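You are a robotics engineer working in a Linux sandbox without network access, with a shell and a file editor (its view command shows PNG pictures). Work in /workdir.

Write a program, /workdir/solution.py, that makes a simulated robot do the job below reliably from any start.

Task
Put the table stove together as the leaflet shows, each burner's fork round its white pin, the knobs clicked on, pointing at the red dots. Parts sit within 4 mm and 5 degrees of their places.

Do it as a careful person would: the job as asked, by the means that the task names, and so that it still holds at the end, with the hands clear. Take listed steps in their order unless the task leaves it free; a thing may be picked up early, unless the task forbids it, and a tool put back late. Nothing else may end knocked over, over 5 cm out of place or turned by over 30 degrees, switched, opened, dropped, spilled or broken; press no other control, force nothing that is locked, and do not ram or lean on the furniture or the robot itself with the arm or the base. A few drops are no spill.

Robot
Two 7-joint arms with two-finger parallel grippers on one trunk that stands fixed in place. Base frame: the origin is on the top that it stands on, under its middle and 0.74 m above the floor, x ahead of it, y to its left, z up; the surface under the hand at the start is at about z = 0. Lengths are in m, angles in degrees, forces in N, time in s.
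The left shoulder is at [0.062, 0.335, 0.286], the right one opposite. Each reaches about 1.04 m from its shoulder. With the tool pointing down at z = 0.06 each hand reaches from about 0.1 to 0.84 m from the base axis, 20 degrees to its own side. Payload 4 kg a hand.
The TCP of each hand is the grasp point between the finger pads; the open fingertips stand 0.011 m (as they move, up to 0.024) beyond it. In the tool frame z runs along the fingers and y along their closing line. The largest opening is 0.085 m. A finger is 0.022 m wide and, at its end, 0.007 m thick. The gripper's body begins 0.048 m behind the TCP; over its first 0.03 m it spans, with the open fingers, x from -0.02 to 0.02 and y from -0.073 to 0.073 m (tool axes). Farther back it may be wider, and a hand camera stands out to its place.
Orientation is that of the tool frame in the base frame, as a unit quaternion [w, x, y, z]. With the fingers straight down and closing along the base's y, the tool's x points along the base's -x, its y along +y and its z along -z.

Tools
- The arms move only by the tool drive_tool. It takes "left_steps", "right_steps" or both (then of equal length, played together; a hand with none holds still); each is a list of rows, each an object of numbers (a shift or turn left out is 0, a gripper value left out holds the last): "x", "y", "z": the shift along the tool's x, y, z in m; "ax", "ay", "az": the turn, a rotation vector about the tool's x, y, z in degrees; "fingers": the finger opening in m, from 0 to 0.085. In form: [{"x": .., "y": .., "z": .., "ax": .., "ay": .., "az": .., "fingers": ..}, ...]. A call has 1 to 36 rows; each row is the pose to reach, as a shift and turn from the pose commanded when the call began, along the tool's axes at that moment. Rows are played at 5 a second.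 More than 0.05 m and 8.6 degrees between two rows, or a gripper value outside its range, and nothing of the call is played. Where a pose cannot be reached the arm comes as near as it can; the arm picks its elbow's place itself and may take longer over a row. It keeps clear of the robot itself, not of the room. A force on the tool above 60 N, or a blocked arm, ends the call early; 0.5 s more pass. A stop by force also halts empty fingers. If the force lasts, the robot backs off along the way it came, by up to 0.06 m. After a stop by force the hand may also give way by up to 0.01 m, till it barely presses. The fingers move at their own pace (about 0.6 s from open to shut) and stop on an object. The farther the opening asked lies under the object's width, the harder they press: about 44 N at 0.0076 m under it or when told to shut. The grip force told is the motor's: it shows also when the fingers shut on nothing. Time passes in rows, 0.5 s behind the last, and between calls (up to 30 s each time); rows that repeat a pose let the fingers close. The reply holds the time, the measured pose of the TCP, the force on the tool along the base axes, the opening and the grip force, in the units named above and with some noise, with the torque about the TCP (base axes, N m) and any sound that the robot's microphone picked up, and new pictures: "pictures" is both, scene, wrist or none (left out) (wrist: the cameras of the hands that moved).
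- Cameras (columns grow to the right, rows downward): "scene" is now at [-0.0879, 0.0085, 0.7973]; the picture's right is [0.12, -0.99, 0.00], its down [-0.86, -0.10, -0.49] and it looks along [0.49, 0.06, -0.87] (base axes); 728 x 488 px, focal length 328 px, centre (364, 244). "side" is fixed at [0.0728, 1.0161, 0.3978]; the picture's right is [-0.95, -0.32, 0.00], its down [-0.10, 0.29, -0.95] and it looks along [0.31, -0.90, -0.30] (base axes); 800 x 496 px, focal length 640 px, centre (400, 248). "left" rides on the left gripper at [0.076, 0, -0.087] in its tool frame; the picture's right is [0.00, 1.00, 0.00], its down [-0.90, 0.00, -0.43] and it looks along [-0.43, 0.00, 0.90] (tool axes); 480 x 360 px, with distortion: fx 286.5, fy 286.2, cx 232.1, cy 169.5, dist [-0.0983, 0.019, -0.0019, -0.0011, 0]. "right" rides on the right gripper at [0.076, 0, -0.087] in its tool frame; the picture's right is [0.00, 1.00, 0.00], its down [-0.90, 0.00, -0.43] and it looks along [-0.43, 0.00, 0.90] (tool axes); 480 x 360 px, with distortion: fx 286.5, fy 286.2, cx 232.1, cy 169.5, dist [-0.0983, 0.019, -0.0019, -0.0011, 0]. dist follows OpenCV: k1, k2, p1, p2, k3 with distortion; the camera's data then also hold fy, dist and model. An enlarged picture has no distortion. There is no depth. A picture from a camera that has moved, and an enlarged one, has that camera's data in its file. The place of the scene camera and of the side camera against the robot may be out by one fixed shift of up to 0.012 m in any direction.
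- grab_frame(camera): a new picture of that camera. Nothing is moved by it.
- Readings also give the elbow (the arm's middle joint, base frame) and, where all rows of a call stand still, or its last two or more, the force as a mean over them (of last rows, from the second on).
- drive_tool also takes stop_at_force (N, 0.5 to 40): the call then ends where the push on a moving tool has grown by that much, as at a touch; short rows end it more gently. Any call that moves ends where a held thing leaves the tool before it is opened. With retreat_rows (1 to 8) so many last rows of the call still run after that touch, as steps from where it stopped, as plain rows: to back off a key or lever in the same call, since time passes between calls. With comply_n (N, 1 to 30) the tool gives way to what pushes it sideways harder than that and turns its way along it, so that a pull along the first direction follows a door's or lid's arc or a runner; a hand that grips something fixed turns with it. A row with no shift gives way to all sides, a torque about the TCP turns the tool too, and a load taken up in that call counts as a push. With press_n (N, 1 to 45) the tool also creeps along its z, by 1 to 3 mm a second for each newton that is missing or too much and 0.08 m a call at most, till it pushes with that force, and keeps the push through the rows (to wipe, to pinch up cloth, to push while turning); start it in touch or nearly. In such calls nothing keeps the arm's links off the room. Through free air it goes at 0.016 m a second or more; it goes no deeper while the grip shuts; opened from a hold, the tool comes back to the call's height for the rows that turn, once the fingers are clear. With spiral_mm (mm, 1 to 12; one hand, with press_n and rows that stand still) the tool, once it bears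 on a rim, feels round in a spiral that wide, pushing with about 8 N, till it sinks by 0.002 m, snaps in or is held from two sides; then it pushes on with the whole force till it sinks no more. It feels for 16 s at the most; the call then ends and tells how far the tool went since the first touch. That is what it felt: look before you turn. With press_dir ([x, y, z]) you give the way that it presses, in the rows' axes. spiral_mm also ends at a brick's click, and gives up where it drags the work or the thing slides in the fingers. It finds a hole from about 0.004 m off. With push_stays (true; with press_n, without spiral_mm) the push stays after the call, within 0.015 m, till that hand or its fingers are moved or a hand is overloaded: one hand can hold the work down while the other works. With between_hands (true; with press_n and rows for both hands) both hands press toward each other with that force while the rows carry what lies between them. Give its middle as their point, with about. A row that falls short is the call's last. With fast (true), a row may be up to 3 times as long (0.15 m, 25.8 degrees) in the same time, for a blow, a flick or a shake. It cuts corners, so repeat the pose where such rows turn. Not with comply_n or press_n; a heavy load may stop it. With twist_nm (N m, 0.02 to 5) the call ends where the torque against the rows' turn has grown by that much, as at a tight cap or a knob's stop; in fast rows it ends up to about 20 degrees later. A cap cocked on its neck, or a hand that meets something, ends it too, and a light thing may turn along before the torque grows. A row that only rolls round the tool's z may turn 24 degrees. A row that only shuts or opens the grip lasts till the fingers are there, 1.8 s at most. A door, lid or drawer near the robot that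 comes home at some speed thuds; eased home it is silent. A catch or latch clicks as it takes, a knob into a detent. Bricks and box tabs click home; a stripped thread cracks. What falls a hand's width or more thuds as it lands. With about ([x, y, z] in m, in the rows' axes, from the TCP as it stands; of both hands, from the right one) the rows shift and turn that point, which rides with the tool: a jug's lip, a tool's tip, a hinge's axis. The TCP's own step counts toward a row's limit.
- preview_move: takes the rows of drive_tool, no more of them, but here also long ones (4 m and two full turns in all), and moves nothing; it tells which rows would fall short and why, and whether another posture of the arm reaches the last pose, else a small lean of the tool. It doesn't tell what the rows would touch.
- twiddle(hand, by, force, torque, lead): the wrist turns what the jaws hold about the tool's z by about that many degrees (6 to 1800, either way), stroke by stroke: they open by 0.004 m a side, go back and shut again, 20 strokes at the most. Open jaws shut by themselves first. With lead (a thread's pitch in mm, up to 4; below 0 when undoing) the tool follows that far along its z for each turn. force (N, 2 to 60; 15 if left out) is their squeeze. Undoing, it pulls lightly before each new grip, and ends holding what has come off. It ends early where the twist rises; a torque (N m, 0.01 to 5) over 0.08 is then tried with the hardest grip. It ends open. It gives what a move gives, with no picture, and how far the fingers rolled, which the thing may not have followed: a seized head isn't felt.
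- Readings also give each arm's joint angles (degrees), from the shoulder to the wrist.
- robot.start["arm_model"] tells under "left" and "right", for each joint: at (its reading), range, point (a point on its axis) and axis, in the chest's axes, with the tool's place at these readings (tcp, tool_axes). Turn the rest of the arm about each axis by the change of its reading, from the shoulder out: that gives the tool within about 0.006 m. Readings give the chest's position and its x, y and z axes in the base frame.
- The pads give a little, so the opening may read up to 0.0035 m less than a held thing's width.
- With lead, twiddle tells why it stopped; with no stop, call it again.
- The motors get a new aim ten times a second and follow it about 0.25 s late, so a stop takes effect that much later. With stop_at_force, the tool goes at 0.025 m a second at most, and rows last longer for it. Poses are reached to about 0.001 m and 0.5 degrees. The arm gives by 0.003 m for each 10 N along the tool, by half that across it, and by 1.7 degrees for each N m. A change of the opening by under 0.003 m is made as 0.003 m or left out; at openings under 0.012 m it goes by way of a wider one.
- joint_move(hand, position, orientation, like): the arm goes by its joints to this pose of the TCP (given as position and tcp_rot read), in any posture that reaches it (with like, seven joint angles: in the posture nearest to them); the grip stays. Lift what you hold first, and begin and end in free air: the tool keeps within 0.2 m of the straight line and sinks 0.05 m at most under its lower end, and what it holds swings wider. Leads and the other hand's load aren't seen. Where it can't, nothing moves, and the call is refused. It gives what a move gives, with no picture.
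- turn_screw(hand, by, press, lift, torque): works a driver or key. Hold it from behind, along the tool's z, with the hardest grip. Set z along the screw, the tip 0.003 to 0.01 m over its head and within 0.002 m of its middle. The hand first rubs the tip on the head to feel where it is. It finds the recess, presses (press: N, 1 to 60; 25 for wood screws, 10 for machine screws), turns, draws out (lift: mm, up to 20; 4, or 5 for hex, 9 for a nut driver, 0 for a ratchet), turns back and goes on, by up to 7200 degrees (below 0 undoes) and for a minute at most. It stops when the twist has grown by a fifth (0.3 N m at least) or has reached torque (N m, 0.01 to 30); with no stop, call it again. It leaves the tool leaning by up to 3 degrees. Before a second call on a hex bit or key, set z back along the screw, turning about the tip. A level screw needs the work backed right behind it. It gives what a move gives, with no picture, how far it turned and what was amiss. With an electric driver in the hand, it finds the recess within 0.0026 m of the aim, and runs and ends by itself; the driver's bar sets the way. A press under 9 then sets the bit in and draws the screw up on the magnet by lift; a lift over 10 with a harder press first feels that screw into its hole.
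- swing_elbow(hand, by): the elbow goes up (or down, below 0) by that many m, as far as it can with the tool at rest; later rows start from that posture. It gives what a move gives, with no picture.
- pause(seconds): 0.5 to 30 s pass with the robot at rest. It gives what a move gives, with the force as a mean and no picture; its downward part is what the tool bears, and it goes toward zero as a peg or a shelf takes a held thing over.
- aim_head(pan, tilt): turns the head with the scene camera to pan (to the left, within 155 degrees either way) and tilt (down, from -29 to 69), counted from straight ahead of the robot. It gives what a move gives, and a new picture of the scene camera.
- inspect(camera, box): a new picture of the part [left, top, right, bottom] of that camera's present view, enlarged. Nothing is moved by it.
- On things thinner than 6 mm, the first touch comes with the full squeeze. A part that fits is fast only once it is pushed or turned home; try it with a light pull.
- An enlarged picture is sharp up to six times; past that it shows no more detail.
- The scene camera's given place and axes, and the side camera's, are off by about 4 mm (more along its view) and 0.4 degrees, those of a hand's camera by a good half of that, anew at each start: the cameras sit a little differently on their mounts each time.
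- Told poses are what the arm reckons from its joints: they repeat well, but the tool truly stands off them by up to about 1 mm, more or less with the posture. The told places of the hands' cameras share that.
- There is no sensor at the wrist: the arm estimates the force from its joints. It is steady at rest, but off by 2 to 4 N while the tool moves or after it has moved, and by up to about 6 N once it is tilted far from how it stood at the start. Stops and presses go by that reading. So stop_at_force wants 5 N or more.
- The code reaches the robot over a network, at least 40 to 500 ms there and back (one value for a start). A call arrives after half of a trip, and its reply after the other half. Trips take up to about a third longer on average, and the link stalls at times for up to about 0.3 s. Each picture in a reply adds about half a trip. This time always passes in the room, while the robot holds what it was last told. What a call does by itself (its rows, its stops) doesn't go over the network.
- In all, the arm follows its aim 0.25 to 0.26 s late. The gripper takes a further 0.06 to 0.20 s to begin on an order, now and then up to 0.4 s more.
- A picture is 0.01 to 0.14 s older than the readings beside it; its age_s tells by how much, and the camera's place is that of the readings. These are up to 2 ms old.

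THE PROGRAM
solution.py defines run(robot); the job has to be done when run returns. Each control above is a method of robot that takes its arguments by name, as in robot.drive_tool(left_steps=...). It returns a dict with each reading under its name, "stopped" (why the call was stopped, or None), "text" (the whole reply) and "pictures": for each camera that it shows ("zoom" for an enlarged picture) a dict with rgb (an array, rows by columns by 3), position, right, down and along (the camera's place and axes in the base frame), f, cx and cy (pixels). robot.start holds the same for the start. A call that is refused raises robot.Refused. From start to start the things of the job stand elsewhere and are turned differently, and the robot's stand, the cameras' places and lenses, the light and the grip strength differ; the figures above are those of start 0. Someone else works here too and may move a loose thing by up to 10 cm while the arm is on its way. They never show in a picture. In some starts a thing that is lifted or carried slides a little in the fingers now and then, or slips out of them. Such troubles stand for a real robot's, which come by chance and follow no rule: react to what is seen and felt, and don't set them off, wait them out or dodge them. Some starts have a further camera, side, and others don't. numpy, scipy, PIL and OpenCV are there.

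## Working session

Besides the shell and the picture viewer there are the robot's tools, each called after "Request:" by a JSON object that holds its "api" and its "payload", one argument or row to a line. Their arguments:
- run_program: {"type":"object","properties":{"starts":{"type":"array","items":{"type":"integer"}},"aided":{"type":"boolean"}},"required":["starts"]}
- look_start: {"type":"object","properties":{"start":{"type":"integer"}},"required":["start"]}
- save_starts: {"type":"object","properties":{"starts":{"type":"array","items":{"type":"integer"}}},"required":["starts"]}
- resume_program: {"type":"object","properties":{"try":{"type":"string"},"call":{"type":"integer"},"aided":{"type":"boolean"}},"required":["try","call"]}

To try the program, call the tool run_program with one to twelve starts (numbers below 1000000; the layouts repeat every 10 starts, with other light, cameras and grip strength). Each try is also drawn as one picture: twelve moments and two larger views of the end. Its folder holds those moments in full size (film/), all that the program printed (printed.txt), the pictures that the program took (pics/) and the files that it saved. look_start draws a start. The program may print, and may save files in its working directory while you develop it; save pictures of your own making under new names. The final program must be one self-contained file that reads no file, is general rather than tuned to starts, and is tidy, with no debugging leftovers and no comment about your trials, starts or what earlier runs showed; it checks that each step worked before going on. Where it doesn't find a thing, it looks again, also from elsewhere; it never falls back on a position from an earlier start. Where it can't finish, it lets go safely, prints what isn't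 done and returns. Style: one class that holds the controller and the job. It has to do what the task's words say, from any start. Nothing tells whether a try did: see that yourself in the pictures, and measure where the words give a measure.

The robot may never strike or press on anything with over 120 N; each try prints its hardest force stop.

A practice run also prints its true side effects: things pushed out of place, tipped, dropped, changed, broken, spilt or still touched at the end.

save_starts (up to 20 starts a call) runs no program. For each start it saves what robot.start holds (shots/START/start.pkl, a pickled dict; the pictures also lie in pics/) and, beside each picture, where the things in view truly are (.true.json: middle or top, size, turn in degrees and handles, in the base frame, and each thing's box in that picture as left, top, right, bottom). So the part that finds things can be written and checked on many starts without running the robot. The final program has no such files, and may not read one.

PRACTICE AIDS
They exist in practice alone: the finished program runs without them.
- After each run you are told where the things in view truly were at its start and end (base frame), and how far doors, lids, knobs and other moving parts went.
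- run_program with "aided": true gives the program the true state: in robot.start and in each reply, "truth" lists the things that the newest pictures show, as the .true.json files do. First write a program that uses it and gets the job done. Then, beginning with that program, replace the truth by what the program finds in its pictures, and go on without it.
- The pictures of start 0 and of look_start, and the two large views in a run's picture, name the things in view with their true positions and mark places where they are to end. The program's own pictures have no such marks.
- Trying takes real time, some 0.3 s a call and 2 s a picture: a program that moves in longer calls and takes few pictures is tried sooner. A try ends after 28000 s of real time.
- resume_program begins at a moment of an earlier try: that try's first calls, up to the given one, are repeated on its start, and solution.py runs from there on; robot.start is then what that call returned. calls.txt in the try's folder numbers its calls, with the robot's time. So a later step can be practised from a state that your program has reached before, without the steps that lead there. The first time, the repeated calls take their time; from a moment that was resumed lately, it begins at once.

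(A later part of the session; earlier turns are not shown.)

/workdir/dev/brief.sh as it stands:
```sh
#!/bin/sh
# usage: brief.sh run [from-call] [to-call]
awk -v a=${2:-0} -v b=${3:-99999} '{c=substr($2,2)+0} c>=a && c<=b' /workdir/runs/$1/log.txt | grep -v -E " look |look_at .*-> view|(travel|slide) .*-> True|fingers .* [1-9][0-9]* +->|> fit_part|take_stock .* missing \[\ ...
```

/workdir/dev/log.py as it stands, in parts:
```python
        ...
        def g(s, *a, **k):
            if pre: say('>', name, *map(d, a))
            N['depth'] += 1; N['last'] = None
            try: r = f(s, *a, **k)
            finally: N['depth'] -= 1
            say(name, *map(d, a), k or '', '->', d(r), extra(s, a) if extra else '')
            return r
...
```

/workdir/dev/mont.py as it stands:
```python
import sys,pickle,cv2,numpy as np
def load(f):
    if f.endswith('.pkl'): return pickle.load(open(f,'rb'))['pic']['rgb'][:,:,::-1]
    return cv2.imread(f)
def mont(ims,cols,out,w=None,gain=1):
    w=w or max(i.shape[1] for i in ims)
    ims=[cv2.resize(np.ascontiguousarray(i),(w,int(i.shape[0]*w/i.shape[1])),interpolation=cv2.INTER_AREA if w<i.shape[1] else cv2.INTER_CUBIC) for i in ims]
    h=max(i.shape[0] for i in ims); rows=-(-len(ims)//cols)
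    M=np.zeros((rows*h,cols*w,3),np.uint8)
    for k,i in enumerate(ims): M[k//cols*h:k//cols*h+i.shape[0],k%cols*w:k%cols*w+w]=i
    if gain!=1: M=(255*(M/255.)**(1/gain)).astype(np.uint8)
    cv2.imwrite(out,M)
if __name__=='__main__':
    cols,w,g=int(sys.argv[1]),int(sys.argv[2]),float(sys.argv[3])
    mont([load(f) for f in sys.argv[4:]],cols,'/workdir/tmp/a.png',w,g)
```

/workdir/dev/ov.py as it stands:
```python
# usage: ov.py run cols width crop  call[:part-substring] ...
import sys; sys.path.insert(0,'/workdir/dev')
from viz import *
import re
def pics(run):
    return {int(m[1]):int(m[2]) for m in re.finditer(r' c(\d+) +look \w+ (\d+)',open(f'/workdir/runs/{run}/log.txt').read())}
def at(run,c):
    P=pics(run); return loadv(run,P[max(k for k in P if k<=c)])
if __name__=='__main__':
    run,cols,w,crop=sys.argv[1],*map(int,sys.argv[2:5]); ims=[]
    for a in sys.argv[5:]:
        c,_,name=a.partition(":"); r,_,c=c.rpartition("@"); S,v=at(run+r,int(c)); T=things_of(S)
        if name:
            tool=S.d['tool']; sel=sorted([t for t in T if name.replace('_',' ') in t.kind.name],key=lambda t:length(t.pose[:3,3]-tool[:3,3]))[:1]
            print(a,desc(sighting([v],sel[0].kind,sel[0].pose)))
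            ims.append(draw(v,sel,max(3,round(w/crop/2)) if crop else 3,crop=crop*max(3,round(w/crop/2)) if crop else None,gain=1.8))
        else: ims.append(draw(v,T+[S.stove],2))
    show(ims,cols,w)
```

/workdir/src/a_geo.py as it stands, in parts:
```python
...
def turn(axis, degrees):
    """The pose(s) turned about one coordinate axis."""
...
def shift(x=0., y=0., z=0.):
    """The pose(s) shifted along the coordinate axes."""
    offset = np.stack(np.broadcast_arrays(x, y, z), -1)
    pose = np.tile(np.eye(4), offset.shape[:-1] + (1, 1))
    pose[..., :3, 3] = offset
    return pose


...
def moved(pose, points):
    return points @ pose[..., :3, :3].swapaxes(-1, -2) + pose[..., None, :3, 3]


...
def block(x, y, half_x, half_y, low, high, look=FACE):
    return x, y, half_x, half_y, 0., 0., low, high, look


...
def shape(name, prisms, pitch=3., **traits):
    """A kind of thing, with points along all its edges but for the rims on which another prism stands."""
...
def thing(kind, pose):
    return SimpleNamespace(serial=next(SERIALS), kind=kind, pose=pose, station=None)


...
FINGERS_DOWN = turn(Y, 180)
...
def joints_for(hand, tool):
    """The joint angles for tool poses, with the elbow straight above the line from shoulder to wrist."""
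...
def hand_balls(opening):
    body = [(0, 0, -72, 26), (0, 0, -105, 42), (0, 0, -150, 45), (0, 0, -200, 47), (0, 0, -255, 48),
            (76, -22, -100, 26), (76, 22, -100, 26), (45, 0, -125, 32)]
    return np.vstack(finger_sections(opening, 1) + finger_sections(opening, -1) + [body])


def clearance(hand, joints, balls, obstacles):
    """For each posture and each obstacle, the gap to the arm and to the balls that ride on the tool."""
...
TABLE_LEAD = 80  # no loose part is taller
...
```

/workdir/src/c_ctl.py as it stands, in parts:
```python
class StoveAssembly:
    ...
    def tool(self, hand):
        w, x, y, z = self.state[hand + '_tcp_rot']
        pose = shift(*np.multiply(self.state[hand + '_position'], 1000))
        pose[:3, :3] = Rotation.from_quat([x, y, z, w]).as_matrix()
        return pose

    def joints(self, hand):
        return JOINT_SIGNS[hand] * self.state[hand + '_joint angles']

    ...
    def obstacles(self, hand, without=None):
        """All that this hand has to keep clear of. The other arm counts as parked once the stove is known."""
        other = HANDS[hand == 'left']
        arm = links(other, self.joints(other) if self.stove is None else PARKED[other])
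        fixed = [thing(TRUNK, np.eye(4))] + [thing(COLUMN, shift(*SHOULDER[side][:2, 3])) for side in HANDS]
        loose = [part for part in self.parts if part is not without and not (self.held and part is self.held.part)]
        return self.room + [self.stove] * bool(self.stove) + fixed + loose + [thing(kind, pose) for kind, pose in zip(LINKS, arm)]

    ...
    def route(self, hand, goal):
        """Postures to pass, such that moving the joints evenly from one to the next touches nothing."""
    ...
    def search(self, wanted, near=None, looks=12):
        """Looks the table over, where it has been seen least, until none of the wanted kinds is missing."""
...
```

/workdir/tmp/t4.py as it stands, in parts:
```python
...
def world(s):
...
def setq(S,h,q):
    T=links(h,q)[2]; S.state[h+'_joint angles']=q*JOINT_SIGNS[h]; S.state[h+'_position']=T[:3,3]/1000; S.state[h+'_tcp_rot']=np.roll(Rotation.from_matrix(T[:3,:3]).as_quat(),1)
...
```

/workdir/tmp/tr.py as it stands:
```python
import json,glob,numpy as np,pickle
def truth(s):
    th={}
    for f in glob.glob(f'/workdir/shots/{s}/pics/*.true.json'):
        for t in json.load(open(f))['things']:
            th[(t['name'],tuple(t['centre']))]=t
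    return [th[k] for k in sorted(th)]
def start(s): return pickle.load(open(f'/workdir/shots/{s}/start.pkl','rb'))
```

```bash
cd /workdir; for s in 20 22; do echo == $s; dev/brief.sh 017_start$s | grep -A40 -m1 -E "lose" | cut -c1-170 | tail -22; tail -2 runs/017_start$s/log.txt | cut -c1-200; done; free -g | head -2
```

```text
== 20
c163 > lose drip pan<205.0 300.0 25.7 y-22.3 t25.0>s0.97n120 True
c165 fingers right 85.0 -> None w85.0
c173 fingers left 85.0 -> None w84.8
c183 fallen_part 3 drip pan [202. 298. 0.] 115 -> drip pan<205.5 304.4 0.0 y27.9 t0.0>s0.50n679 T0 E[-0.5 0.4 0. ] tt0/0
c199 fallen_part 6 drip pan [205. 304. 8.] 15 -> drip pan<205.3 304.2 0.0 y-43.9 t0.0>s0.40n1359 T0 E[-0.7 0.2 0. ] tt0/0
c214 fallen_part 3 drip pan [255. 130. 0.] 115 -> None None
c214 look_at array(3,) [] -> None 
c214 look_at array(3,) [] -> None 
c214 look_at array(3,) [] -> None 
 517 c214      look_at array(3,) []  -> None 
 517 c214      look_at array(3,) []  -> None 
== 22
c72 > lose drip pan<222.3 314.0 0.0 y0.0 t0.0>s0.98n132 True
c74 fingers right 85.0 -> None w85.0
c91 fallen_part 3 drip pan [222. 314. 0.] 115 -> drip pan<145.7 286.8 0.0 y-123.2 t0.0>s0.49n630 T0 E[-0.3 -0.2 0. ] tt0/0
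c107 fallen_part 6 drip pan [146. 287. 8.] 15 -> drip pan<145.9 287.6 0.0 y-25.8 t0.0>s0.50n1270 T0 E[-0.1 0.6 0. ] tt0/0
c124 fallen_part 3 drip pan [108. 448. 0.] 115 -> None None
c140 fallen_part 3 drip pan [358. 198. 0.] 115 -> None None
c155 fallen_part 3 drip pan [158. 148. 0.] 115 -> drip pan<146.1 288.1 0.0 y169.8 t0.0>s0.53n616 T0 E[0.1 1.1 0. ] tt0/0
c172 fallen_part 6 drip pan [146. 288. 8.] 15 -> drip pan<145.7 287.9 0.0 y-14.5 t0.0>s0.48n1253 T0 E[-0.3 0.9 0. ] tt0/0
c188 fallen_part 3 drip pan [308. 472. 0.] 115 -> None None
c203 fallen_part 3 drip pan [382. 398. 0.] 115 -> None None
c220 fallen_part 3 drip pan [ 58. 222. 0.] 115 -> drip pan<146.2 288.2 0.0 y159.4 t0.0>s0.55n588 T0 E[0.2 1.2 0. ] tt0/0
c236 fallen_part 6 drip pan [146. 288. 8.] 15 -> drip pan<145.3 287.3 0.0 y-14.0 t0.0>s0.52n1226 T0 E[-0.7 0.3 0. ] tt0/0
c236 look_at array(3,) [] -> None 
c236 look_at array(3,) [] -> None 
c236 look_at array(3,) [] -> None 
 671 c236      look_at array(3,) []  -> None 
 672 c236      look_at array(3,) []  -> None 
               total        used        free      shared  buff/cache   available
Mem:               3           0           2           0           0           3
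```

```bash
cd /workdir; for s in 40 36 21; do echo == $s; dev/brief.sh 017_start$s | grep -E "> lose|fallen_part|!!|sits_right.*False|travel.*False|REFUS|lower.*-> False" | grep -v snap | cut -c1-170 | head -32; done
```

```text
== 40
c326 > lose gas knob<390.5 -452.0 0.0 y49.4 t0.0>s0.91n90 False
c349 lower <240.9 -99.0 115.6 y96.0 t1.6> True -> False 
c401 lower <424.1 -77.4 115.9 y95.7 t1.6> True -> False 
c429 sits_right large burner cap<226.1 22.4 112.4 y-83.6 t0.0>s0.84n70 [view,view,view] -> False large burner cap<225.6 21.2 113.5 y-83.6 t0.7>s0.46n189
c429 > lose large burner cap<226.1 22.4 112.4 y-83.6 t0.0>s0.84n70 True
c444 fallen_part 3 large burner cap [226. 22. 80.] 115 -> None None
c461 travel left <95.6 39.4 199.0 y-60.0 t10.0> -> False err[-89. 87.5 -25. ] 149.9 q[-100 -2 -19 138 14 44 81] F[-0.9, -1.4, 1.2] w84.8
c471 fallen_part 3 large burner cap [62. 95. 0.] 115 -> None None
c486 fallen_part 3 large burner cap [388. -55. 80.] 115 -> None None
c501 fallen_part 3 large burner cap [ 212. -155. 0.] 115 -> None None
c516 fallen_part 3 large burner cap [288. 195. 0.] 115 -> None None
c532 fallen_part 3 large burner cap [162. 195. 0.] 115 -> None None
c537 travel right <30.8 -110.5 198.9 y-120.0 t10.0> -> False err[ 63.7 111.3 -25.4] 179.8 q[ 79 20 2 111 4 59 19] F[0.3, 2.3, -1.2] w84.8
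c548 fallen_part 3 large burner cap [ 62. -55. 0.] 115 -> None None
c568 fallen_part 3 large burner cap [388. 120. 80.] 115 -> None None
c586 fallen_part 3 large burner cap [ 262. -255. 0.] 115 -> None None
c601 fallen_part 3 large burner cap [ 388. -205. 0.] 115 -> None None
c601 travel right <-126.4 -80.3 173.9 y180.0 t10.0> -> False err[569.1 -92.4 -0.5] 149.9 q[23 29 -1 95 -1 66 -7] F[-0.8, 1.1, 0.5] w84.8
c607 travel right <-126.4 -80.3 173.9 y180.0 t10.0> -> False err[119.1 -31.8 25. ] 150.2 q[ 88 -7 6 136 13 45 116] F[0.4, 2.2, -0.6] w84.8
c607 travel right <-117.7 -112.2 173.9 y-150.0 t10.0> -> False err[110.4 0.1 25. ] 120.2 q[ 88 -7 6 136 13 45 116] F[0.4, 2.2, -0.6] w84.8
c607 travel right <-117.7 -112.2 198.9 y-150.0 t10.0> -> False err[110.4 0.1 -0. ] 120.2 q[ 88 -7 6 136 13 45 116] F[0.4, 2.2, -0.6] w84.8
c607 travel right <-94.2 -135.5 173.9 y-120.0 t10.0> -> False err[86.9 23.4 25. ] 90.2 q[ 88 -7 6 136 13 45 116] F[0.4, 2.2, -0.6] w84.8
c607 travel right <-126.4 -80.3 173.9 y180.0 t10.0> -> False err[119.1 -31.8 25. ] 150.2 q[ 88 -7 6 136 13 45 116] F[0.4, 2.2, -0.6] w84.8
c607 travel right <-117.7 -112.2 173.9 y-150.0 t10.0> -> False err[110.4 0.1 25. ] 120.2 q[ 88 -7 6 136 13 45 116] F[0.4, 2.2, -0.6] w84.8
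c607 travel right <-117.7 -112.2 198.9 y-150.0 t10.0> -> False err[110.4 0.1 -0. ] 120.2 q[ 88 -7 6 136 13 45 116] F[0.4, 2.2, -0.6] w84.8
c607 travel right <-94.2 -135.5 173.9 y-120.0 t10.0> -> False err[86.9 23.4 25. ] 90.2 q[ 88 -7 6 136 13 45 116] F[0.4, 2.2, -0.6] w84.8
c607 fallen_part 1 large burner cap [-62. -80. 0.] 115 -> large burner cap<6.2 -34.7 78.1 y5.6 t59.5>s0.65n81 T121 E[-219.8 -62.5 -45.9] tt0/121 OFF
c613 travel right <-25.5 -97.0 248.0 y-120.0 t10.0> -> False err[87.2 88.1 25.2] 149.7 q[ 80 8 2 105 8 73 50] F[0.1, 0.2, 0.8] w84.8
c613 travel right <-25.5 -97.0 273.0 y-120.0 t10.0> -> False err[87.2 88.1 0.2] 149.7 q[ 80 8 2 105 8 73 50] F[0.1, 0.2, 0.8] w84.8
c628 fallen_part 4 large burner cap [ 6. -41. 74.] 15 -> None None
c643 fallen_part 3 large burner cap [438. 245. 0.] 115 -> None None
== 36
c296 travel right <232.8 -172.5 155.3 y162.3 t9.0> -> False err[107. 348.9 -40.4] 87.4 q[ 59 42 2 83 1 47 -16] F[-0.3, -1.7, -2.4] w47.2
c307 lower <230.8 -168.6 91.1 y-48.0 t7.0> True -> False 
c308 travel right <235.4 -172.1 151.1 y162.0 t7.0> -> False err[-4.9 4.2 0.1] 149.7 q[ 53 6 -1 136 -11 40 109] F[-0.2, -0.1, -1.2] w46.8
c308 travel right <268.1 5.2 131.1 y54.9 t7.0> -> False err[ -37.6 -173.1 20.1] 103.1 q[ 53 6 -1 136 -11 40 109] F[-0.2, -0.1, -1.2] w46.8
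c308 travel right <337.4 6.0 131.1 y34.9 t7.0> -> False err[-106.9 -173.9 20.1] 83.1 q[ 53 6 -1 136 -11 40 109] F[-0.2, -0.1, -1.2] w46.8
c316 > lose knob ring<200.0 42.5 0.0 y0.0 t0.0>s0.74n107 True
c332 fallen_part 3 knob ring [200. 42. 0.] 115 -> knob ring<200.9 43.8 0.0 y-6.6 t0.0>s0.39n634 T0 E[ 0.9 -0.2 -0.5] tt0/0
c353 fallen_part 6 knob ring [201. 44. 4.] 15 -> knob ring<200.7 43.9 0.0 y91.6 t0.0>s0.47n1262 T0 E[ 0.7 -0.1 -0.5] tt0/0
c368 fallen_part 3 knob ring [ 215. -133. 80.] 115 -> None None
c383 fallen_part 3 knob ring [215. 217. 0.] 115 -> None None
c398 fallen_part 3 knob ring [365. -33. 0.] 115 -> None None
c413 fallen_part 3 knob ring [365. 117. 0.] 115 -> None None
c421 travel right <7.8 -87.9 173.8 y-120.0 t10.0> -> False err[ 182.8 -485.7 194.6] 58.9 q[-55 -5 -6 100 -1 85 1] F[0.1, 0.1, -0.1] w84.8
c421 travel right <7.8 -87.9 198.8 y-120.0 t10.0> -> False err[ 182.8 -485.7 169.6] 58.9 q[-55 -5 -6 100 -1 85 1] F[0.1, 0.1, -0.1] w84.8
c433 fallen_part 3 knob ring [ 40. -33. 0.] 115 -> None None
c451 fallen_part 3 knob ring [ 65. 167. 0.] 115 -> None None
c466 fallen_part 3 knob ring [ 165. -233. 0.] 115 -> None None
c529 travel right <224.5 -355.4 155.5 y-32.7 t15.8> -> False err[ 338.2 -438.5 -40.2] 92.8 q[-36 61 -1 44 -16 74 -92] F[1.0, -0.2, -1.5] w48.0
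c529 travel right <223.9 -355.1 155.5 y27.3 t15.8> -> False err[ 338.8 -438.8 -40.2] 32.8 q[-36 61 -1 44 -16 74 -92] F[1.0, -0.2, -1.5] w48.0
c529 travel right <224.5 -355.4 155.5 y-32.7 t15.8> -> False err[ 338.2 -438.5 -40.2] 92.8 q[-36 61 -1 44 -16 74 -92] F[1.0, -0.2, -1.5] w48.0
c538 > lose knob ring<480.0 -692.5 0.0 y-80.0 t0.0>s0.83n107 True
c554 fallen_part 3 knob ring [ 480. -693. 0.] 115 -> knob ring<481.4 -693.7 0.0 y-0.4 t0.0>s0.42n632 T0 E[ 0.4 -0.7 -0.5] tt0/0
c569 fallen_part 6 knob ring [ 481. -694. 4.] 15 -> knob ring<481.4 -693.6 0.0 y-163.2 t0.0>s0.43n1268 T0 E[ 0.4 -0.6 -0.5] tt0/0
c584 fallen_part 3 knob ring [ 315. -758. 0.] 115 -> None None
c599 fallen_part 3 knob ring [ 365. -558. 0.] 115 -> None None
c614 fallen_part 3 knob ring [ 415. -858. 0.] 115 -> None None
c629 fallen_part 3 knob ring [ 615. -808. 0.] 115 -> None None
c644 fallen_part 3 knob ring [ 565. -533. 0.] 115 -> knob ring<558.8 -439.0 135.2 y-106.3 t64.0>s0.47n406 T116 E[ 81.8 253.9 128.2] tt0/116 OFF
c659 fallen_part 6 knob ring [ 563. -439. 133.] 15 -> None None
c675 fallen_part 3 knob ring [ 640. -608. 0.] 115 -> None None
c690 fallen_part 3 knob ring [ 290. -883. 0.] 115 -> None None
c705 fallen_part 3 knob ring [ 415. -433. 80.] 115 -> None None
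== 21
c248 travel right <253.5 -168.7 153.2 y33.0 t0.9> -> False err[ 392.5 -530.1 -39.6] 63.1 q[-32 65 -1 33 1 83 -3] F[-0.3, -1.0, -1.1] w48.0
c248 travel right <253.7 -168.6 153.2 y-12.0 t0.9> -> False err[ 392.3 -530.2 -39.6] 18.1 q[-32 65 -1 33 1 83 -3] F[-0.3, -1.0, -1.1] w48.0
c248 travel right <253.7 -169.1 153.2 y153.0 t0.9> -> False err[ 392.3 -529.7 -39.6] 176.9 q[-32 65 -1 33 1 83 -3] F[-0.3, -1.0, -1.1] w48.0
c256 > lose knob ring<652.4 -673.0 0.0 y0.0 t0.0>s0.93n107 True
c272 fallen_part 3 knob ring [ 652. -673. 0.] 115 -> knob ring<653.8 -673.2 0.0 y-146.4 t0.0>s0.60n624 T0 E[ 0.8 0.8 -0.5] tt0/0
c287 fallen_part 6 knob ring [ 654. -673. 4.] 15 -> knob ring<653.9 -673.0 0.0 y-49.8 t0.0>s0.65n1249 T0 E[ 0.9 1. -0.5] tt0/0
c352 travel right <262.3 -351.5 153.2 y-12.0 t7.6> -> False err[ 391.6 -321.4 -39. ] 112.8 q[-33 63 -2 38 10 80 89] F[-0.8, -1.4, -1.2] w47.6
c352 travel right <262.5 -352.4 153.2 y33.0 t7.6> -> False err[ 391.4 -320.5 -39. ] 157.8 q[-33 63 -2 38 10 80 89] F[-0.8, -1.4, -1.2] w47.6
c352 travel right <262.9 -350.7 153.2 y-57.0 t7.6> -> False err[ 391. -322.2 -39. ] 67.8 q[-33 63 -2 38 10 80 89] F[-0.8, -1.4, -1.2] w47.6
c360 > lose knob ring<582.4 -672.6 0.0 y20.0 t0.0>s0.84n107 True
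c376 fallen_part 3 knob ring [ 582. -673. 0.] 115 -> knob ring<583.4 -671.8 0.0 y52.4 t0.0>s0.61n634 T0 E[ 0.4 0.2 -0.5] tt0/0
c391 fallen_part 6 knob ring [ 583. -672. 4.] 15 -> knob ring<583.1 -672.2 0.0 y33.7 t0.0>s0.64n1258 T0 E[ 0.1 -0.2 -0.5] tt0/0
c431 travel right <263.9 -352.5 154.3 y-147.2 t8.6> -> False err[ 318. -319.4 -39.8] 105.9 q[-33 47 0 72 -1 53 9] F[0.1, -0.3, -0.8] w47.2
c431 travel right <262.9 -352.3 154.3 y137.8 t8.6> -> False err[ 319. -319.6 -39.8] 179.1 q[-33 47 0 72 -1 53 9] F[0.1, -0.3, -0.8] w47.2
c431 travel right <263.9 -352.5 154.3 y-147.2 t8.6> -> False err[ 318. -319.4 -39.8] 105.9 q[-33 47 0 72 -1 53 9] F[0.1, -0.3, -0.8] w47.2
c439 > lose knob ring<617.4 -672.8 0.0 y40.0 t0.0>s0.98n107 True
c455 fallen_part 3 knob ring [ 617. -673. 0.] 115 -> knob ring<618.4 -672.1 0.0 y126.0 t0.0>s0.66n630 T0 E[ 0.4 0.9 -0.5] tt0/0
c470 fallen_part 6 knob ring [ 618. -672. 4.] 15 -> knob ring<618.3 -672.4 0.0 y143.2 t0.0>s0.65n1245 T0 E[ 0.3 0.6 -0.5] tt0/0
```

```bash
cd /workdir; dev/brief.sh 017_start40 338 362 | cut -c1-180; echo; dev/brief.sh 017_start40 396 403| cut -c1-180; echo;  dev/brief.sh 017_start22 64 73| cut -c1-180; echo; dev/brief.sh 017_start20 136 163 | cut -c1-180; echo;  dev/brief.sh 017_start36 296 308 | cut -c1-180
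```

```text
c340 fingers right 0 -> None w11.9
c341 find_in_hand -> True s0.89 change[ 0. -1.5 0.6][-0.4 1.5 -0.3] E[ 0.6 -2.4 -1. ]dy0 tt0/2 OFF
c342 pick gas knob 0 -> True 
c346 find_in_hand -> True s0.78 change[-0.5 0.5 1. ][ 0.2 -0.5 -0. ] E[-0.9 -2. -1. ]dy0 tt2/1 OFF
c346 find_stove -> None stove<317.1 32.2 0.0 y6.4 t0.0>s0.43n35
c348 find_in_hand -> True s0.71 change[ 0.6 0.1 -0.7][-0.3 0.4 -0.1] E[-0.6 -1.7 -1.3]dy1 tt1/0
c348 find_stove -> None stove<317.4 32.5 0.0 y6.4 t0.0>s0.37n30
c349 slide right <240.9 -99.0 111.6 y96.0 t1.6> {'stop_at_force': 7} -> False err[-0.8 0.1 17.2] 0.3 q[ 52 16 0 128 -1 38 -43] F[0.3, 0.9, 1.2] w11.9
c349 lower <240.9 -99.0 115.6 y96.0 t1.6> True -> False 
c352 find_in_hand -> True s0.82 change[-0.7 -0.1 0.9][ 0.4 -0.4 0.3] E[-0.7 -2. -1.6]dy0 tt2/1
c352 find_stove -> None stove<317.2 32.3 0.0 y6.4 t0.0>s0.40n35
c354 find_in_hand -> True s0.68 change[ 0.3 0.3 -0.6][-0.3 0.2 -0. ] E[-0.7 -1.2 -1.1]dy0 tt1/0
c354 find_stove -> None stove<317.3 32.5 0.0 y6.4 t0.0>s0.39n31
c355 slide right <240.5 -98.6 111.9 y96.2 t1.4> {'stop_at_force': 7} -> False err[-1.2 -1.3 3.9] 0.2 q[ 52 17 1 129 -2 34 -42] F[-1.5, -1.3, 2.8] w11.9
c356 !! drive_tool ['heard: snap']
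c356 slide right <240.5 -98.6 103.7 y96.2 t1.4> {'stop_at_force': 28} -> False err[-1.8 -1.9 10.7] 0.3 q[ 51 17 1 130 -2 34 -43] F[-5.0, -2.3, 4.7] w11.9
c357 lower <240.5 -98.6 115.9 y96.2 t1.4> True -> True 
c360 set_down stove<317.5 32.7 0.0 y6.4 t0.0>s0.95n220 array(1, 4, 4) -> True 
c361 sits_right gas knob<239.8 -99.8 80.0 y6.4 t0.0>s0.92n108 [view] -> True gas knob<238.0 -101.6 80.1 y6.4 t0.7>s0.72n98
c361 carry gas knob<239.8 -99.8 80.0 y6.4 t0.0>s0.92n108 0 -> None 
c361 work_on gas knob 0 -> None 
c361 > work_on gas knob 1
c361 plan gas knob 1 -> plan left c6.5 lean-30 w12 stNone spot<247.5 290.0 0.0 y-30.0 t0.0> 
c361 > carry gas knob<196.8 470.7 0.0 y-129.9 t0.0>s0.90n86 1
c361 plan gas knob 1 -> plan left c6.5 lean-30 w12 stNone spot<247.5 290.0 0.0 y-30.0 t0.0> 

c396 find_in_hand -> True s0.83 change[-0.5 -0.1 0.7][ 0. 0.3 -0. ] E[-0.4 -1.8 -1.1]dy0 tt1/0
c396 find_stove -> None stove<317.1 31.8 0.0 y6.3 t0.0>s0.50n40
c398 find_in_hand -> True s0.69 change[ 0.9 0. -1.2][-0.1 0.6 -0.3] E[-0.3 -1.1 -0.7]dy1 tt1/1
c398 find_stove -> None stove<317.2 31.8 0.0 y6.3 t0.0>s0.52n29
c400 find_in_hand -> True s0.67 change[ 0.2 -0.3 0.6][-0.3 0. -0.1] E[-0.6 -1.1 -0.9]dy0 tt2/0
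c400 find_stove -> None stove<317.5 32.1 0.0 y6.4 t0.0>s0.41n27
c401 slide right <424.1 -77.4 111.9 y95.7 t1.6> {'stop_at_force': 7} -> False err[-1. -0.2 16.9] 0.2 q[ 35 31 0 101 -1 50 -60] F[-2.1, 0.9, -0.3] w11.9
c401 lower <424.1 -77.4 115.9 y95.7 t1.6> True -> False 

c65 measure drip -> True drip pan<222.4 313.9 0.0 y0.0 t0.0>s0.99n140
c65 plan drip pan 0 -> plan right c0.5 lean-0 w5 st0 spotNone 
c67 measure drip -> True drip pan<222.3 314.0 0.0 y0.0 t0.0>s0.98n132
c70 fingers right 0 -> None w0.0
c72 > lose drip pan<222.3 314.0 0.0 y0.0 t0.0>s0.98n132 True

c136 find_in_hand -> False s0.29 change[0. 0. 0.][ 0. -0. -0.] E[-7.3 -0.4 10.8] tt20/0 OFF
c136 find_stove -> None stove<315.5 32.2 -0.0 y6.5 t0.0>s0.72n69
c139 find_in_hand -> False s0.33 change[0. 0. 0.][ 0. -0. -0.] E[-6.2 4.6 11. ] tt20/0 OFF
c139 find_stove -> None stove<315.8 32.5 -0.0 y6.5 t0.0>s0.79n80
c140 set_down stove<315.8 32.5 -0.0 y6.5 t0.0>s0.91n219 array(24, 4, 4) -> False 
c142 find_in_hand -> False s0.25 change[0. 0. 0.][ 0. -0. -0.] E[-5.3 -5.7 8.9] tt20/0 OFF
c144 find_in_hand -> False s0.27 change[0. 0. 0.][ 0. -0. -0.] E[-5. -5.2 9.5] tt20/0 OFF
c145 slide right <153.9 163.7 27.2 y60.1 t0.3> {'stop_at_force': 7} -> False err[ 0.2 0.3 21.1] 0.4 q[78 44 1 94 -1 43 20] F[-1.4, -0.5, 1.2] w3.5
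c145 lower <153.9 163.7 31.2 y60.1 t0.3> False -> False 
c149 find_in_hand -> True s0.34 change[8.3 0.3 5.8][-2.4 19.6 0.2] E[-2. -0.2 0.3] tt20/20
c151 find_in_hand -> True s0.85 change[ 1. 1.1 -0.1][-1.1 -0.3 0.7] E[-0.7 0. 1.2] tt1/1
c152 travel right <186.4 239.5 144.0 y-18.7 t19.7> -> False err[-112.5 -125.8 1.3] 59.5 q[74 38 7 88 11 69 35] F[-1.9, 0.3, -3.4] w3.2
c152 set_down ns array(125, 18, 2, 4, 4) -> False 
c155 find_in_hand -> True s0.79 change[-1. -0. 0.][-0.2 -0.2 -0.1] E[-0.8 -0.5 1.3] tt25/25
c157 find_in_hand -> True s0.77 change[ 0.7 -0.4 -0.8][0. 0.1 0.2] E[-0.7 -0. 0.7] tt25/25
c159 find_in_hand -> True s0.80 change[-0.3 0.5 0.7][-0.1 -0. 0. ] E[-0.7 -0.4 1.3] tt25/25
c160 lower <237.7 244.7 57.4 y41.6 t6.6> False -> True 
c163 set_down ns array(125, 18, 2, 4, 4) -> True 
c163 > lose drip pan<205.0 300.0 25.7 y-22.3 t25.0>s0.97n120 True

c296 pick knob ring 0 -> True 
c296 travel right <232.8 -172.5 155.3 y162.3 t9.0> -> False err[107. 348.9 -40.4] 87.4 q[ 59 42 2 83 1 47 -16] F[-0.3, -1.7, -2.4] w47.2
c299 find_in_hand -> True s0.84 change[ 3.6 -0. -2.6][0.1 0.1 0. ] E[ 0.1 -1. 1.7] tt1/0
c299 find_stove -> None stove<351.2 -269.2 -0.0 y-92.7 t0.0>s0.90n60
c301 find_in_hand -> True s0.79 change[-0.8 -0.2 0.8][0.1 0.9 0. ] E[-0.1 -0.1 1. ] tt1/1
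c301 find_stove -> None stove<351.1 -268.9 -0.0 y-92.8 t0.0>s0.96n47
c303 find_in_hand -> True s0.75 change[ 1.6 0.9 -0.8][-0.4 0.8 -0.1] E[ 0.7 -1.6 3.2] tt0/1
c303 find_stove -> None stove<351.0 -269.1 -0.0 y-92.8 t0.0>s0.98n47
c305 find_in_hand -> True s0.80 change[-0. -0.6 -1.1][-0.3 0.2 -0.1] E[ 1.1 -1.6 3.5] tt1/0
c305 find_stove -> None stove<350.9 -268.9 -0.0 y-92.8 t0.0>s0.98n46
c307 slide right <230.8 -168.6 87.1 y-48.0 t7.0> {'stop_at_force': 7} -> False err[ 0.5 -0.7 7.1] 0.3 q[ 54 16 -3 142 -15 24 114] F[-1.3, 0.1, 1.0] w47.2
c307 lower <230.8 -168.6 91.1 y-48.0 t7.0> True -> False 
c308 travel right <235.4 -172.1 151.1 y162.0 t7.0> -> False err[-4.9 4.2 0.1] 149.7 q[ 53 6 -1 136 -11 40 109] F[-0.2, -0.1, -1.2] w46.8
c308 set_down stove<350.9 -268.9 -0.0 y-92.8 t0.0>s0.96n225 array(24, 4, 4) -> False 
c308 travel right <268.1 5.2 131.1 y54.9 t7.0> -> False err[ -37.6 -173.1 20.1] 103.1 q[ 53 6 -1 136 -11 40 109] F[-0.2, -0.1, -1.2] w46.8
c308 travel right <337.4 6.0 131.1 y34.9 t7.0> -> False err[-106.9 -173.9 20.1] 83.1 q[ 53 6 -1 136 -11 40 109] F[-0.2, -0.1, -1.2] w46.8
```

```bash
cd /workdir; cat > tmp/rr.py <<'E'
import sys; sys.path.insert(0,'/workdir/dev'); sys.path.insert(0,'/workdir/tmp')
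from ov import *
from t4 import world,setq
def state(run,c,layout):
    W=world(layout); S,v=at(run,c); W.parts=S.parts; W.held=S.held; W.stove=S.stove; deep,wide=W.table.half
    W.room.append(thing(shape('headroom', [block(0, 0, deep, wide, 0, TABLE_LEAD)], 999.), W.table.pose)); return W,S
if __name__=='__main__':
  W,S=state('017_start21',247,1); h='right'; setq(W,h,np.array([-32,65,-1,33,1,83,-3.])); W.state['right_grip_width']=.048
  G=shift(253.5,-168.7,153.2)@turn(Z,33-180)@FINGERS_DOWN; q=joints_for(h,G); print(q, W.route(h,q))
  balls=hand_balls(48); p=moved(W.held.pose,W.held.part.kind.points[::4]); balls=np.vstack([balls,np.c_[p,2+abs(p[:,0])/4]]); obs=W.obstacles(h)
  for name,a,b in (('direct',W.joints(h),q),('up',joints_for(h,shift(-60,40,90)@W.tool(h)),joints_for(h,shift(z=90)@G)),('down',joints_for(h,shift(z=90)@G),q)):
    Q=np.linspace(a,b,30); g=clearance(h,Q,balls,obs); print(name,[(o.kind.name,round(g[0,i]),round(g[:,i].min()),int(g[:,i].argmin()),round(g[-1,i])) for i,o in enumerate(obs) if g[:,i].min()<19])
E
OMP_NUM_THREADS=1 python3 tmp/rr.py
```

```text
[ 39.8   6.8   0.  133.2   0.   40.    6.8] None
direct [('leaflet', 202, 4, 9, 340), ('headroom', -1, -1, 0, 42), ('large flame ring', 235, 12, 26, 42), ('large burner cap', 216, 5, 25, 47), ('pan support', 200, -9, 26, 18)]
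up []
down [('pan support', 68, 16, 23, 18)]
```

```bash
cd /workdir; cat > dev/es.py <<'E'
import sys; sys.path.insert(0,'/workdir/dev')
from viz import *
import re,collections
for run in sorted(sum([glob.glob(f'/workdir/runs/{a}*') for a in sys.argv[1:]],[])):
    if not glob.glob(run+'/log.txt'): continue
    E=collections.defaultdict(list); hand=None; yaw_=0; st=collections.defaultdict(list); kind=''; cal=[]
    for l in open(run+'/log.txt'):
        m=re.search(r'(travel|slide) (left|right) <\S+ \S+ \S+ y(\S+)',l)
        if m: hand=m[2]; yaw_=float(m[3])
        m=re.search(r'> work_on (.*) \d',l)
        if m: kind=m[1].split()[-1] if 'knob ring' not in l else 'kring'
        m=re.search(r'find_in_hand.*True.* E\[([^\]]*)\]',l)
        if m: E[hand].append(turn(Z,-yaw_)[:3,:3]@np.array(m[1].split(),float))
        m=re.search(r'find_stove.*>s(\S+)n(\d+)',l)
        if m: st[kind].append(float(m[1]))
        m=re.search(r' calibrate (\w+).*>(\[.*\])',l)
        if m: cal.append(m[2].replace(', ',' '))
    print(run[-11:],' '.join(f'{h[0]}{np.mean(e,0)}±{np.std(e,0)}' for h,e in sorted(E.items())),'|',' '.join(f'{k}{np.mean(v):.2f}' for k,v in st.items())); 
    if run[-2:] in ('20','21'): print('     ',*cal)
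E
python3 dev/es.py 015 017; grep -B14 -m1 "calibrate right" runs/017_start40/log.txt | grep -E "travel|calib" | cut -c1-150;  grep -B14 -m1 "calibrate right" runs/015_start20/log.txt | grep -E "travel|calib" | cut -c1-150
```

```text
015_start20  | pan0.75
      [0.07 -1.84 -0.57 0.03 0.05 -0.18] [-0.14 0.47 -1.9 -0.07 -0.04 0.05]
015_start21  | pan0.72 burner0.77 ring0.80 cap0.76 support0.70 kring0.71 knob0.84
      [0.3 -0.48 3.39 0.27 0.11 -0.13] [-0.54 -1.54 1.26 -0.41 0.05 -0.02]
015_start22  | 
015_start23  | pan0.74 burner0.71 ring0.73 cap0.68 support0.76 kring0.85 knob0.86
015_start24  | pan0.74 burner0.61 ring0.64 cap0.69 support0.76 kring0.83 knob0.93
015_start25  | pan0.67 burner0.74 ring0.67 cap0.69 support0.73 kring0.71 knob0.85
017_start20 l[-0.7  0.4  1.8]±[0.2 0.4 0.5] r[-1.   0.5  0.9]±[0.5 0.3 0.4] | pan0.72
      [0.4 -0.89 -0.31 0.2 -0.09 0.05] [-1.28 0.59 -1.76 -0.08 0.18 -0.18]
017_start21 l[-0.1  0.9 -0.3]±[0.6 0.4 0.8] r[-0.3 -0.2  0.3]±[0.6 0.5 0.6] | pan0.80 burner0.79 ring0.71 cap0.75 support0.73 kring0.66 knob0.75
      [-2.05 -1.15 3.46 0.17 0.5 0.21] [-1.11 -1.62 0.71 -0.46 0.18 -0.0]
017_start22  | 
017_start36 l[ 0.8 -0.4  0.1]±[0.3 0.2 0.3] r[-0.5 -0.5  0.4]±[0.9 0.4 1. ] | pan0.65 burner0.68 ring0.76 cap0.68 support0.67 kring0.94
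017_start40 l[-0.3 -0.3  0.4]±[0.7 0.6 0.6] r[-1.1  0.8 -0.3]±[0.9 0.4 1. ] | pan0.69 burner0.68 ring0.79 cap0.70 support0.67 kring0.89 knob0.45
017_start44 l[-0.3  0.2  0.2]±[0.6 0.6 0.5] r[ 0.2 -0.2  0.1]±[0.6 0.4 0.7] | pan0.71 burner0.78 ring0.68 cap0.70 support0.74 kring0.80 knob0.82
  65 c14 calibrate left  -> None <317.8 32.1 -0.0 y6.0 t0.0>[-0.82, 0.25, 1.65, -0.12, -0.22, 0.37]
  67 c17    travel left <189.8 574.1 368.0 y62.0 t0.0>  -> True err[ 0.  -0.1 -0.2] 0.4 q[ 60  -5   2 100   0  85   0] F[0.3, 0.1, -0.1] w85.0
  69 c19   travel right <372.7 17.5 251.9 y-0.0 t10.0>  -> True err[-0.1  0.4 -0.3] 0.2 q[43 29  1 78  6 80 42] F[0.8, -0.1, -0.1] w85.0
  71 c21   travel right <240.9 62.2 286.4 y150.0 t10.0>  -> True err[0.4 0.2 0. ] 0.1 q[ 71  20   1  88 -10  76 -75] F[0.1, 1.5, 0.6] w85.0
  74 c23   travel right <319.7 -36.1 226.9 y-90.0 t10.0>  -> True err[-0.2  0.5  0.4] 0.1 q[ 44  12  -2 110  10  52 127] F[-0.9, 0.1, 1.4] w85.0
  75 c24 calibrate right  -> None <316.9 32.2 0.0 y6.8 t0.0>[-2.16, -0.25, -0.2, -0.06, 0.18, -0.27]
 137 c10  travel left <318.3 -82.1 286.5 y-60.0 t10.0>  -> True err[-0.4  0.1 -0.6] 0.3 q[-58  33  -1  66   1  91   1] F[0.0, 1.8, -0.8] w85.0
 142 c12  travel left <295.0 34.6 227.0 y180.0 t10.0>  -> True err[ 0.5 -0.  -0.1] 0.3 q[-58  11   0 111  10  53 116] F[0.0, 2.2, 0.0] w85.0
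 143 c13 calibrate left  -> None <316.1 33.3 0.0 y6.6 t0.0>[0.07, -1.84, -0.57, 0.03, 0.05, -0.18]
 147 c16   travel left <189.8 574.1 368.0 y62.0 t0.0>  -> True err[-0.2 -0.3 -0.1] 0.4 q[ 60  -5   3 100   0  85   0] F[1.6, 3.7, 1.1] w85.0
 151 c18  travel right <305.5 8.1 227.0 y180.0 t10.0>  -> True err[-0.4  0.3 -0.1] 0.2 q[  61   16   -1  104  -10   55 -114] F[-0.8, -0.9, 0.7] w85.0
 154 c20  travel right <322.0 107.6 286.4 y60.0 t10.0>  -> True err[-0.1 -0.1 -0.2] 0.3 q[59 36 -1 60  0 94 -2] F[0.4, -0.8, -1.2] w85.0
 158 c22  travel right <359.3 -45.7 227.0 y-90.0 t10.0>  -> True err[ 0.1 -0.1  0.1] 0.4 q[ 39  15  -2 106  10  54 122] F[-1.7, -0.6, 0.7] w85.0
 160 c23 calibrate right  -> None <316.3 32.3 -0.0 y6.3 t0.0>[-0.14, 0.47, -1.9, -0.07, -0.04, 0.05]
```

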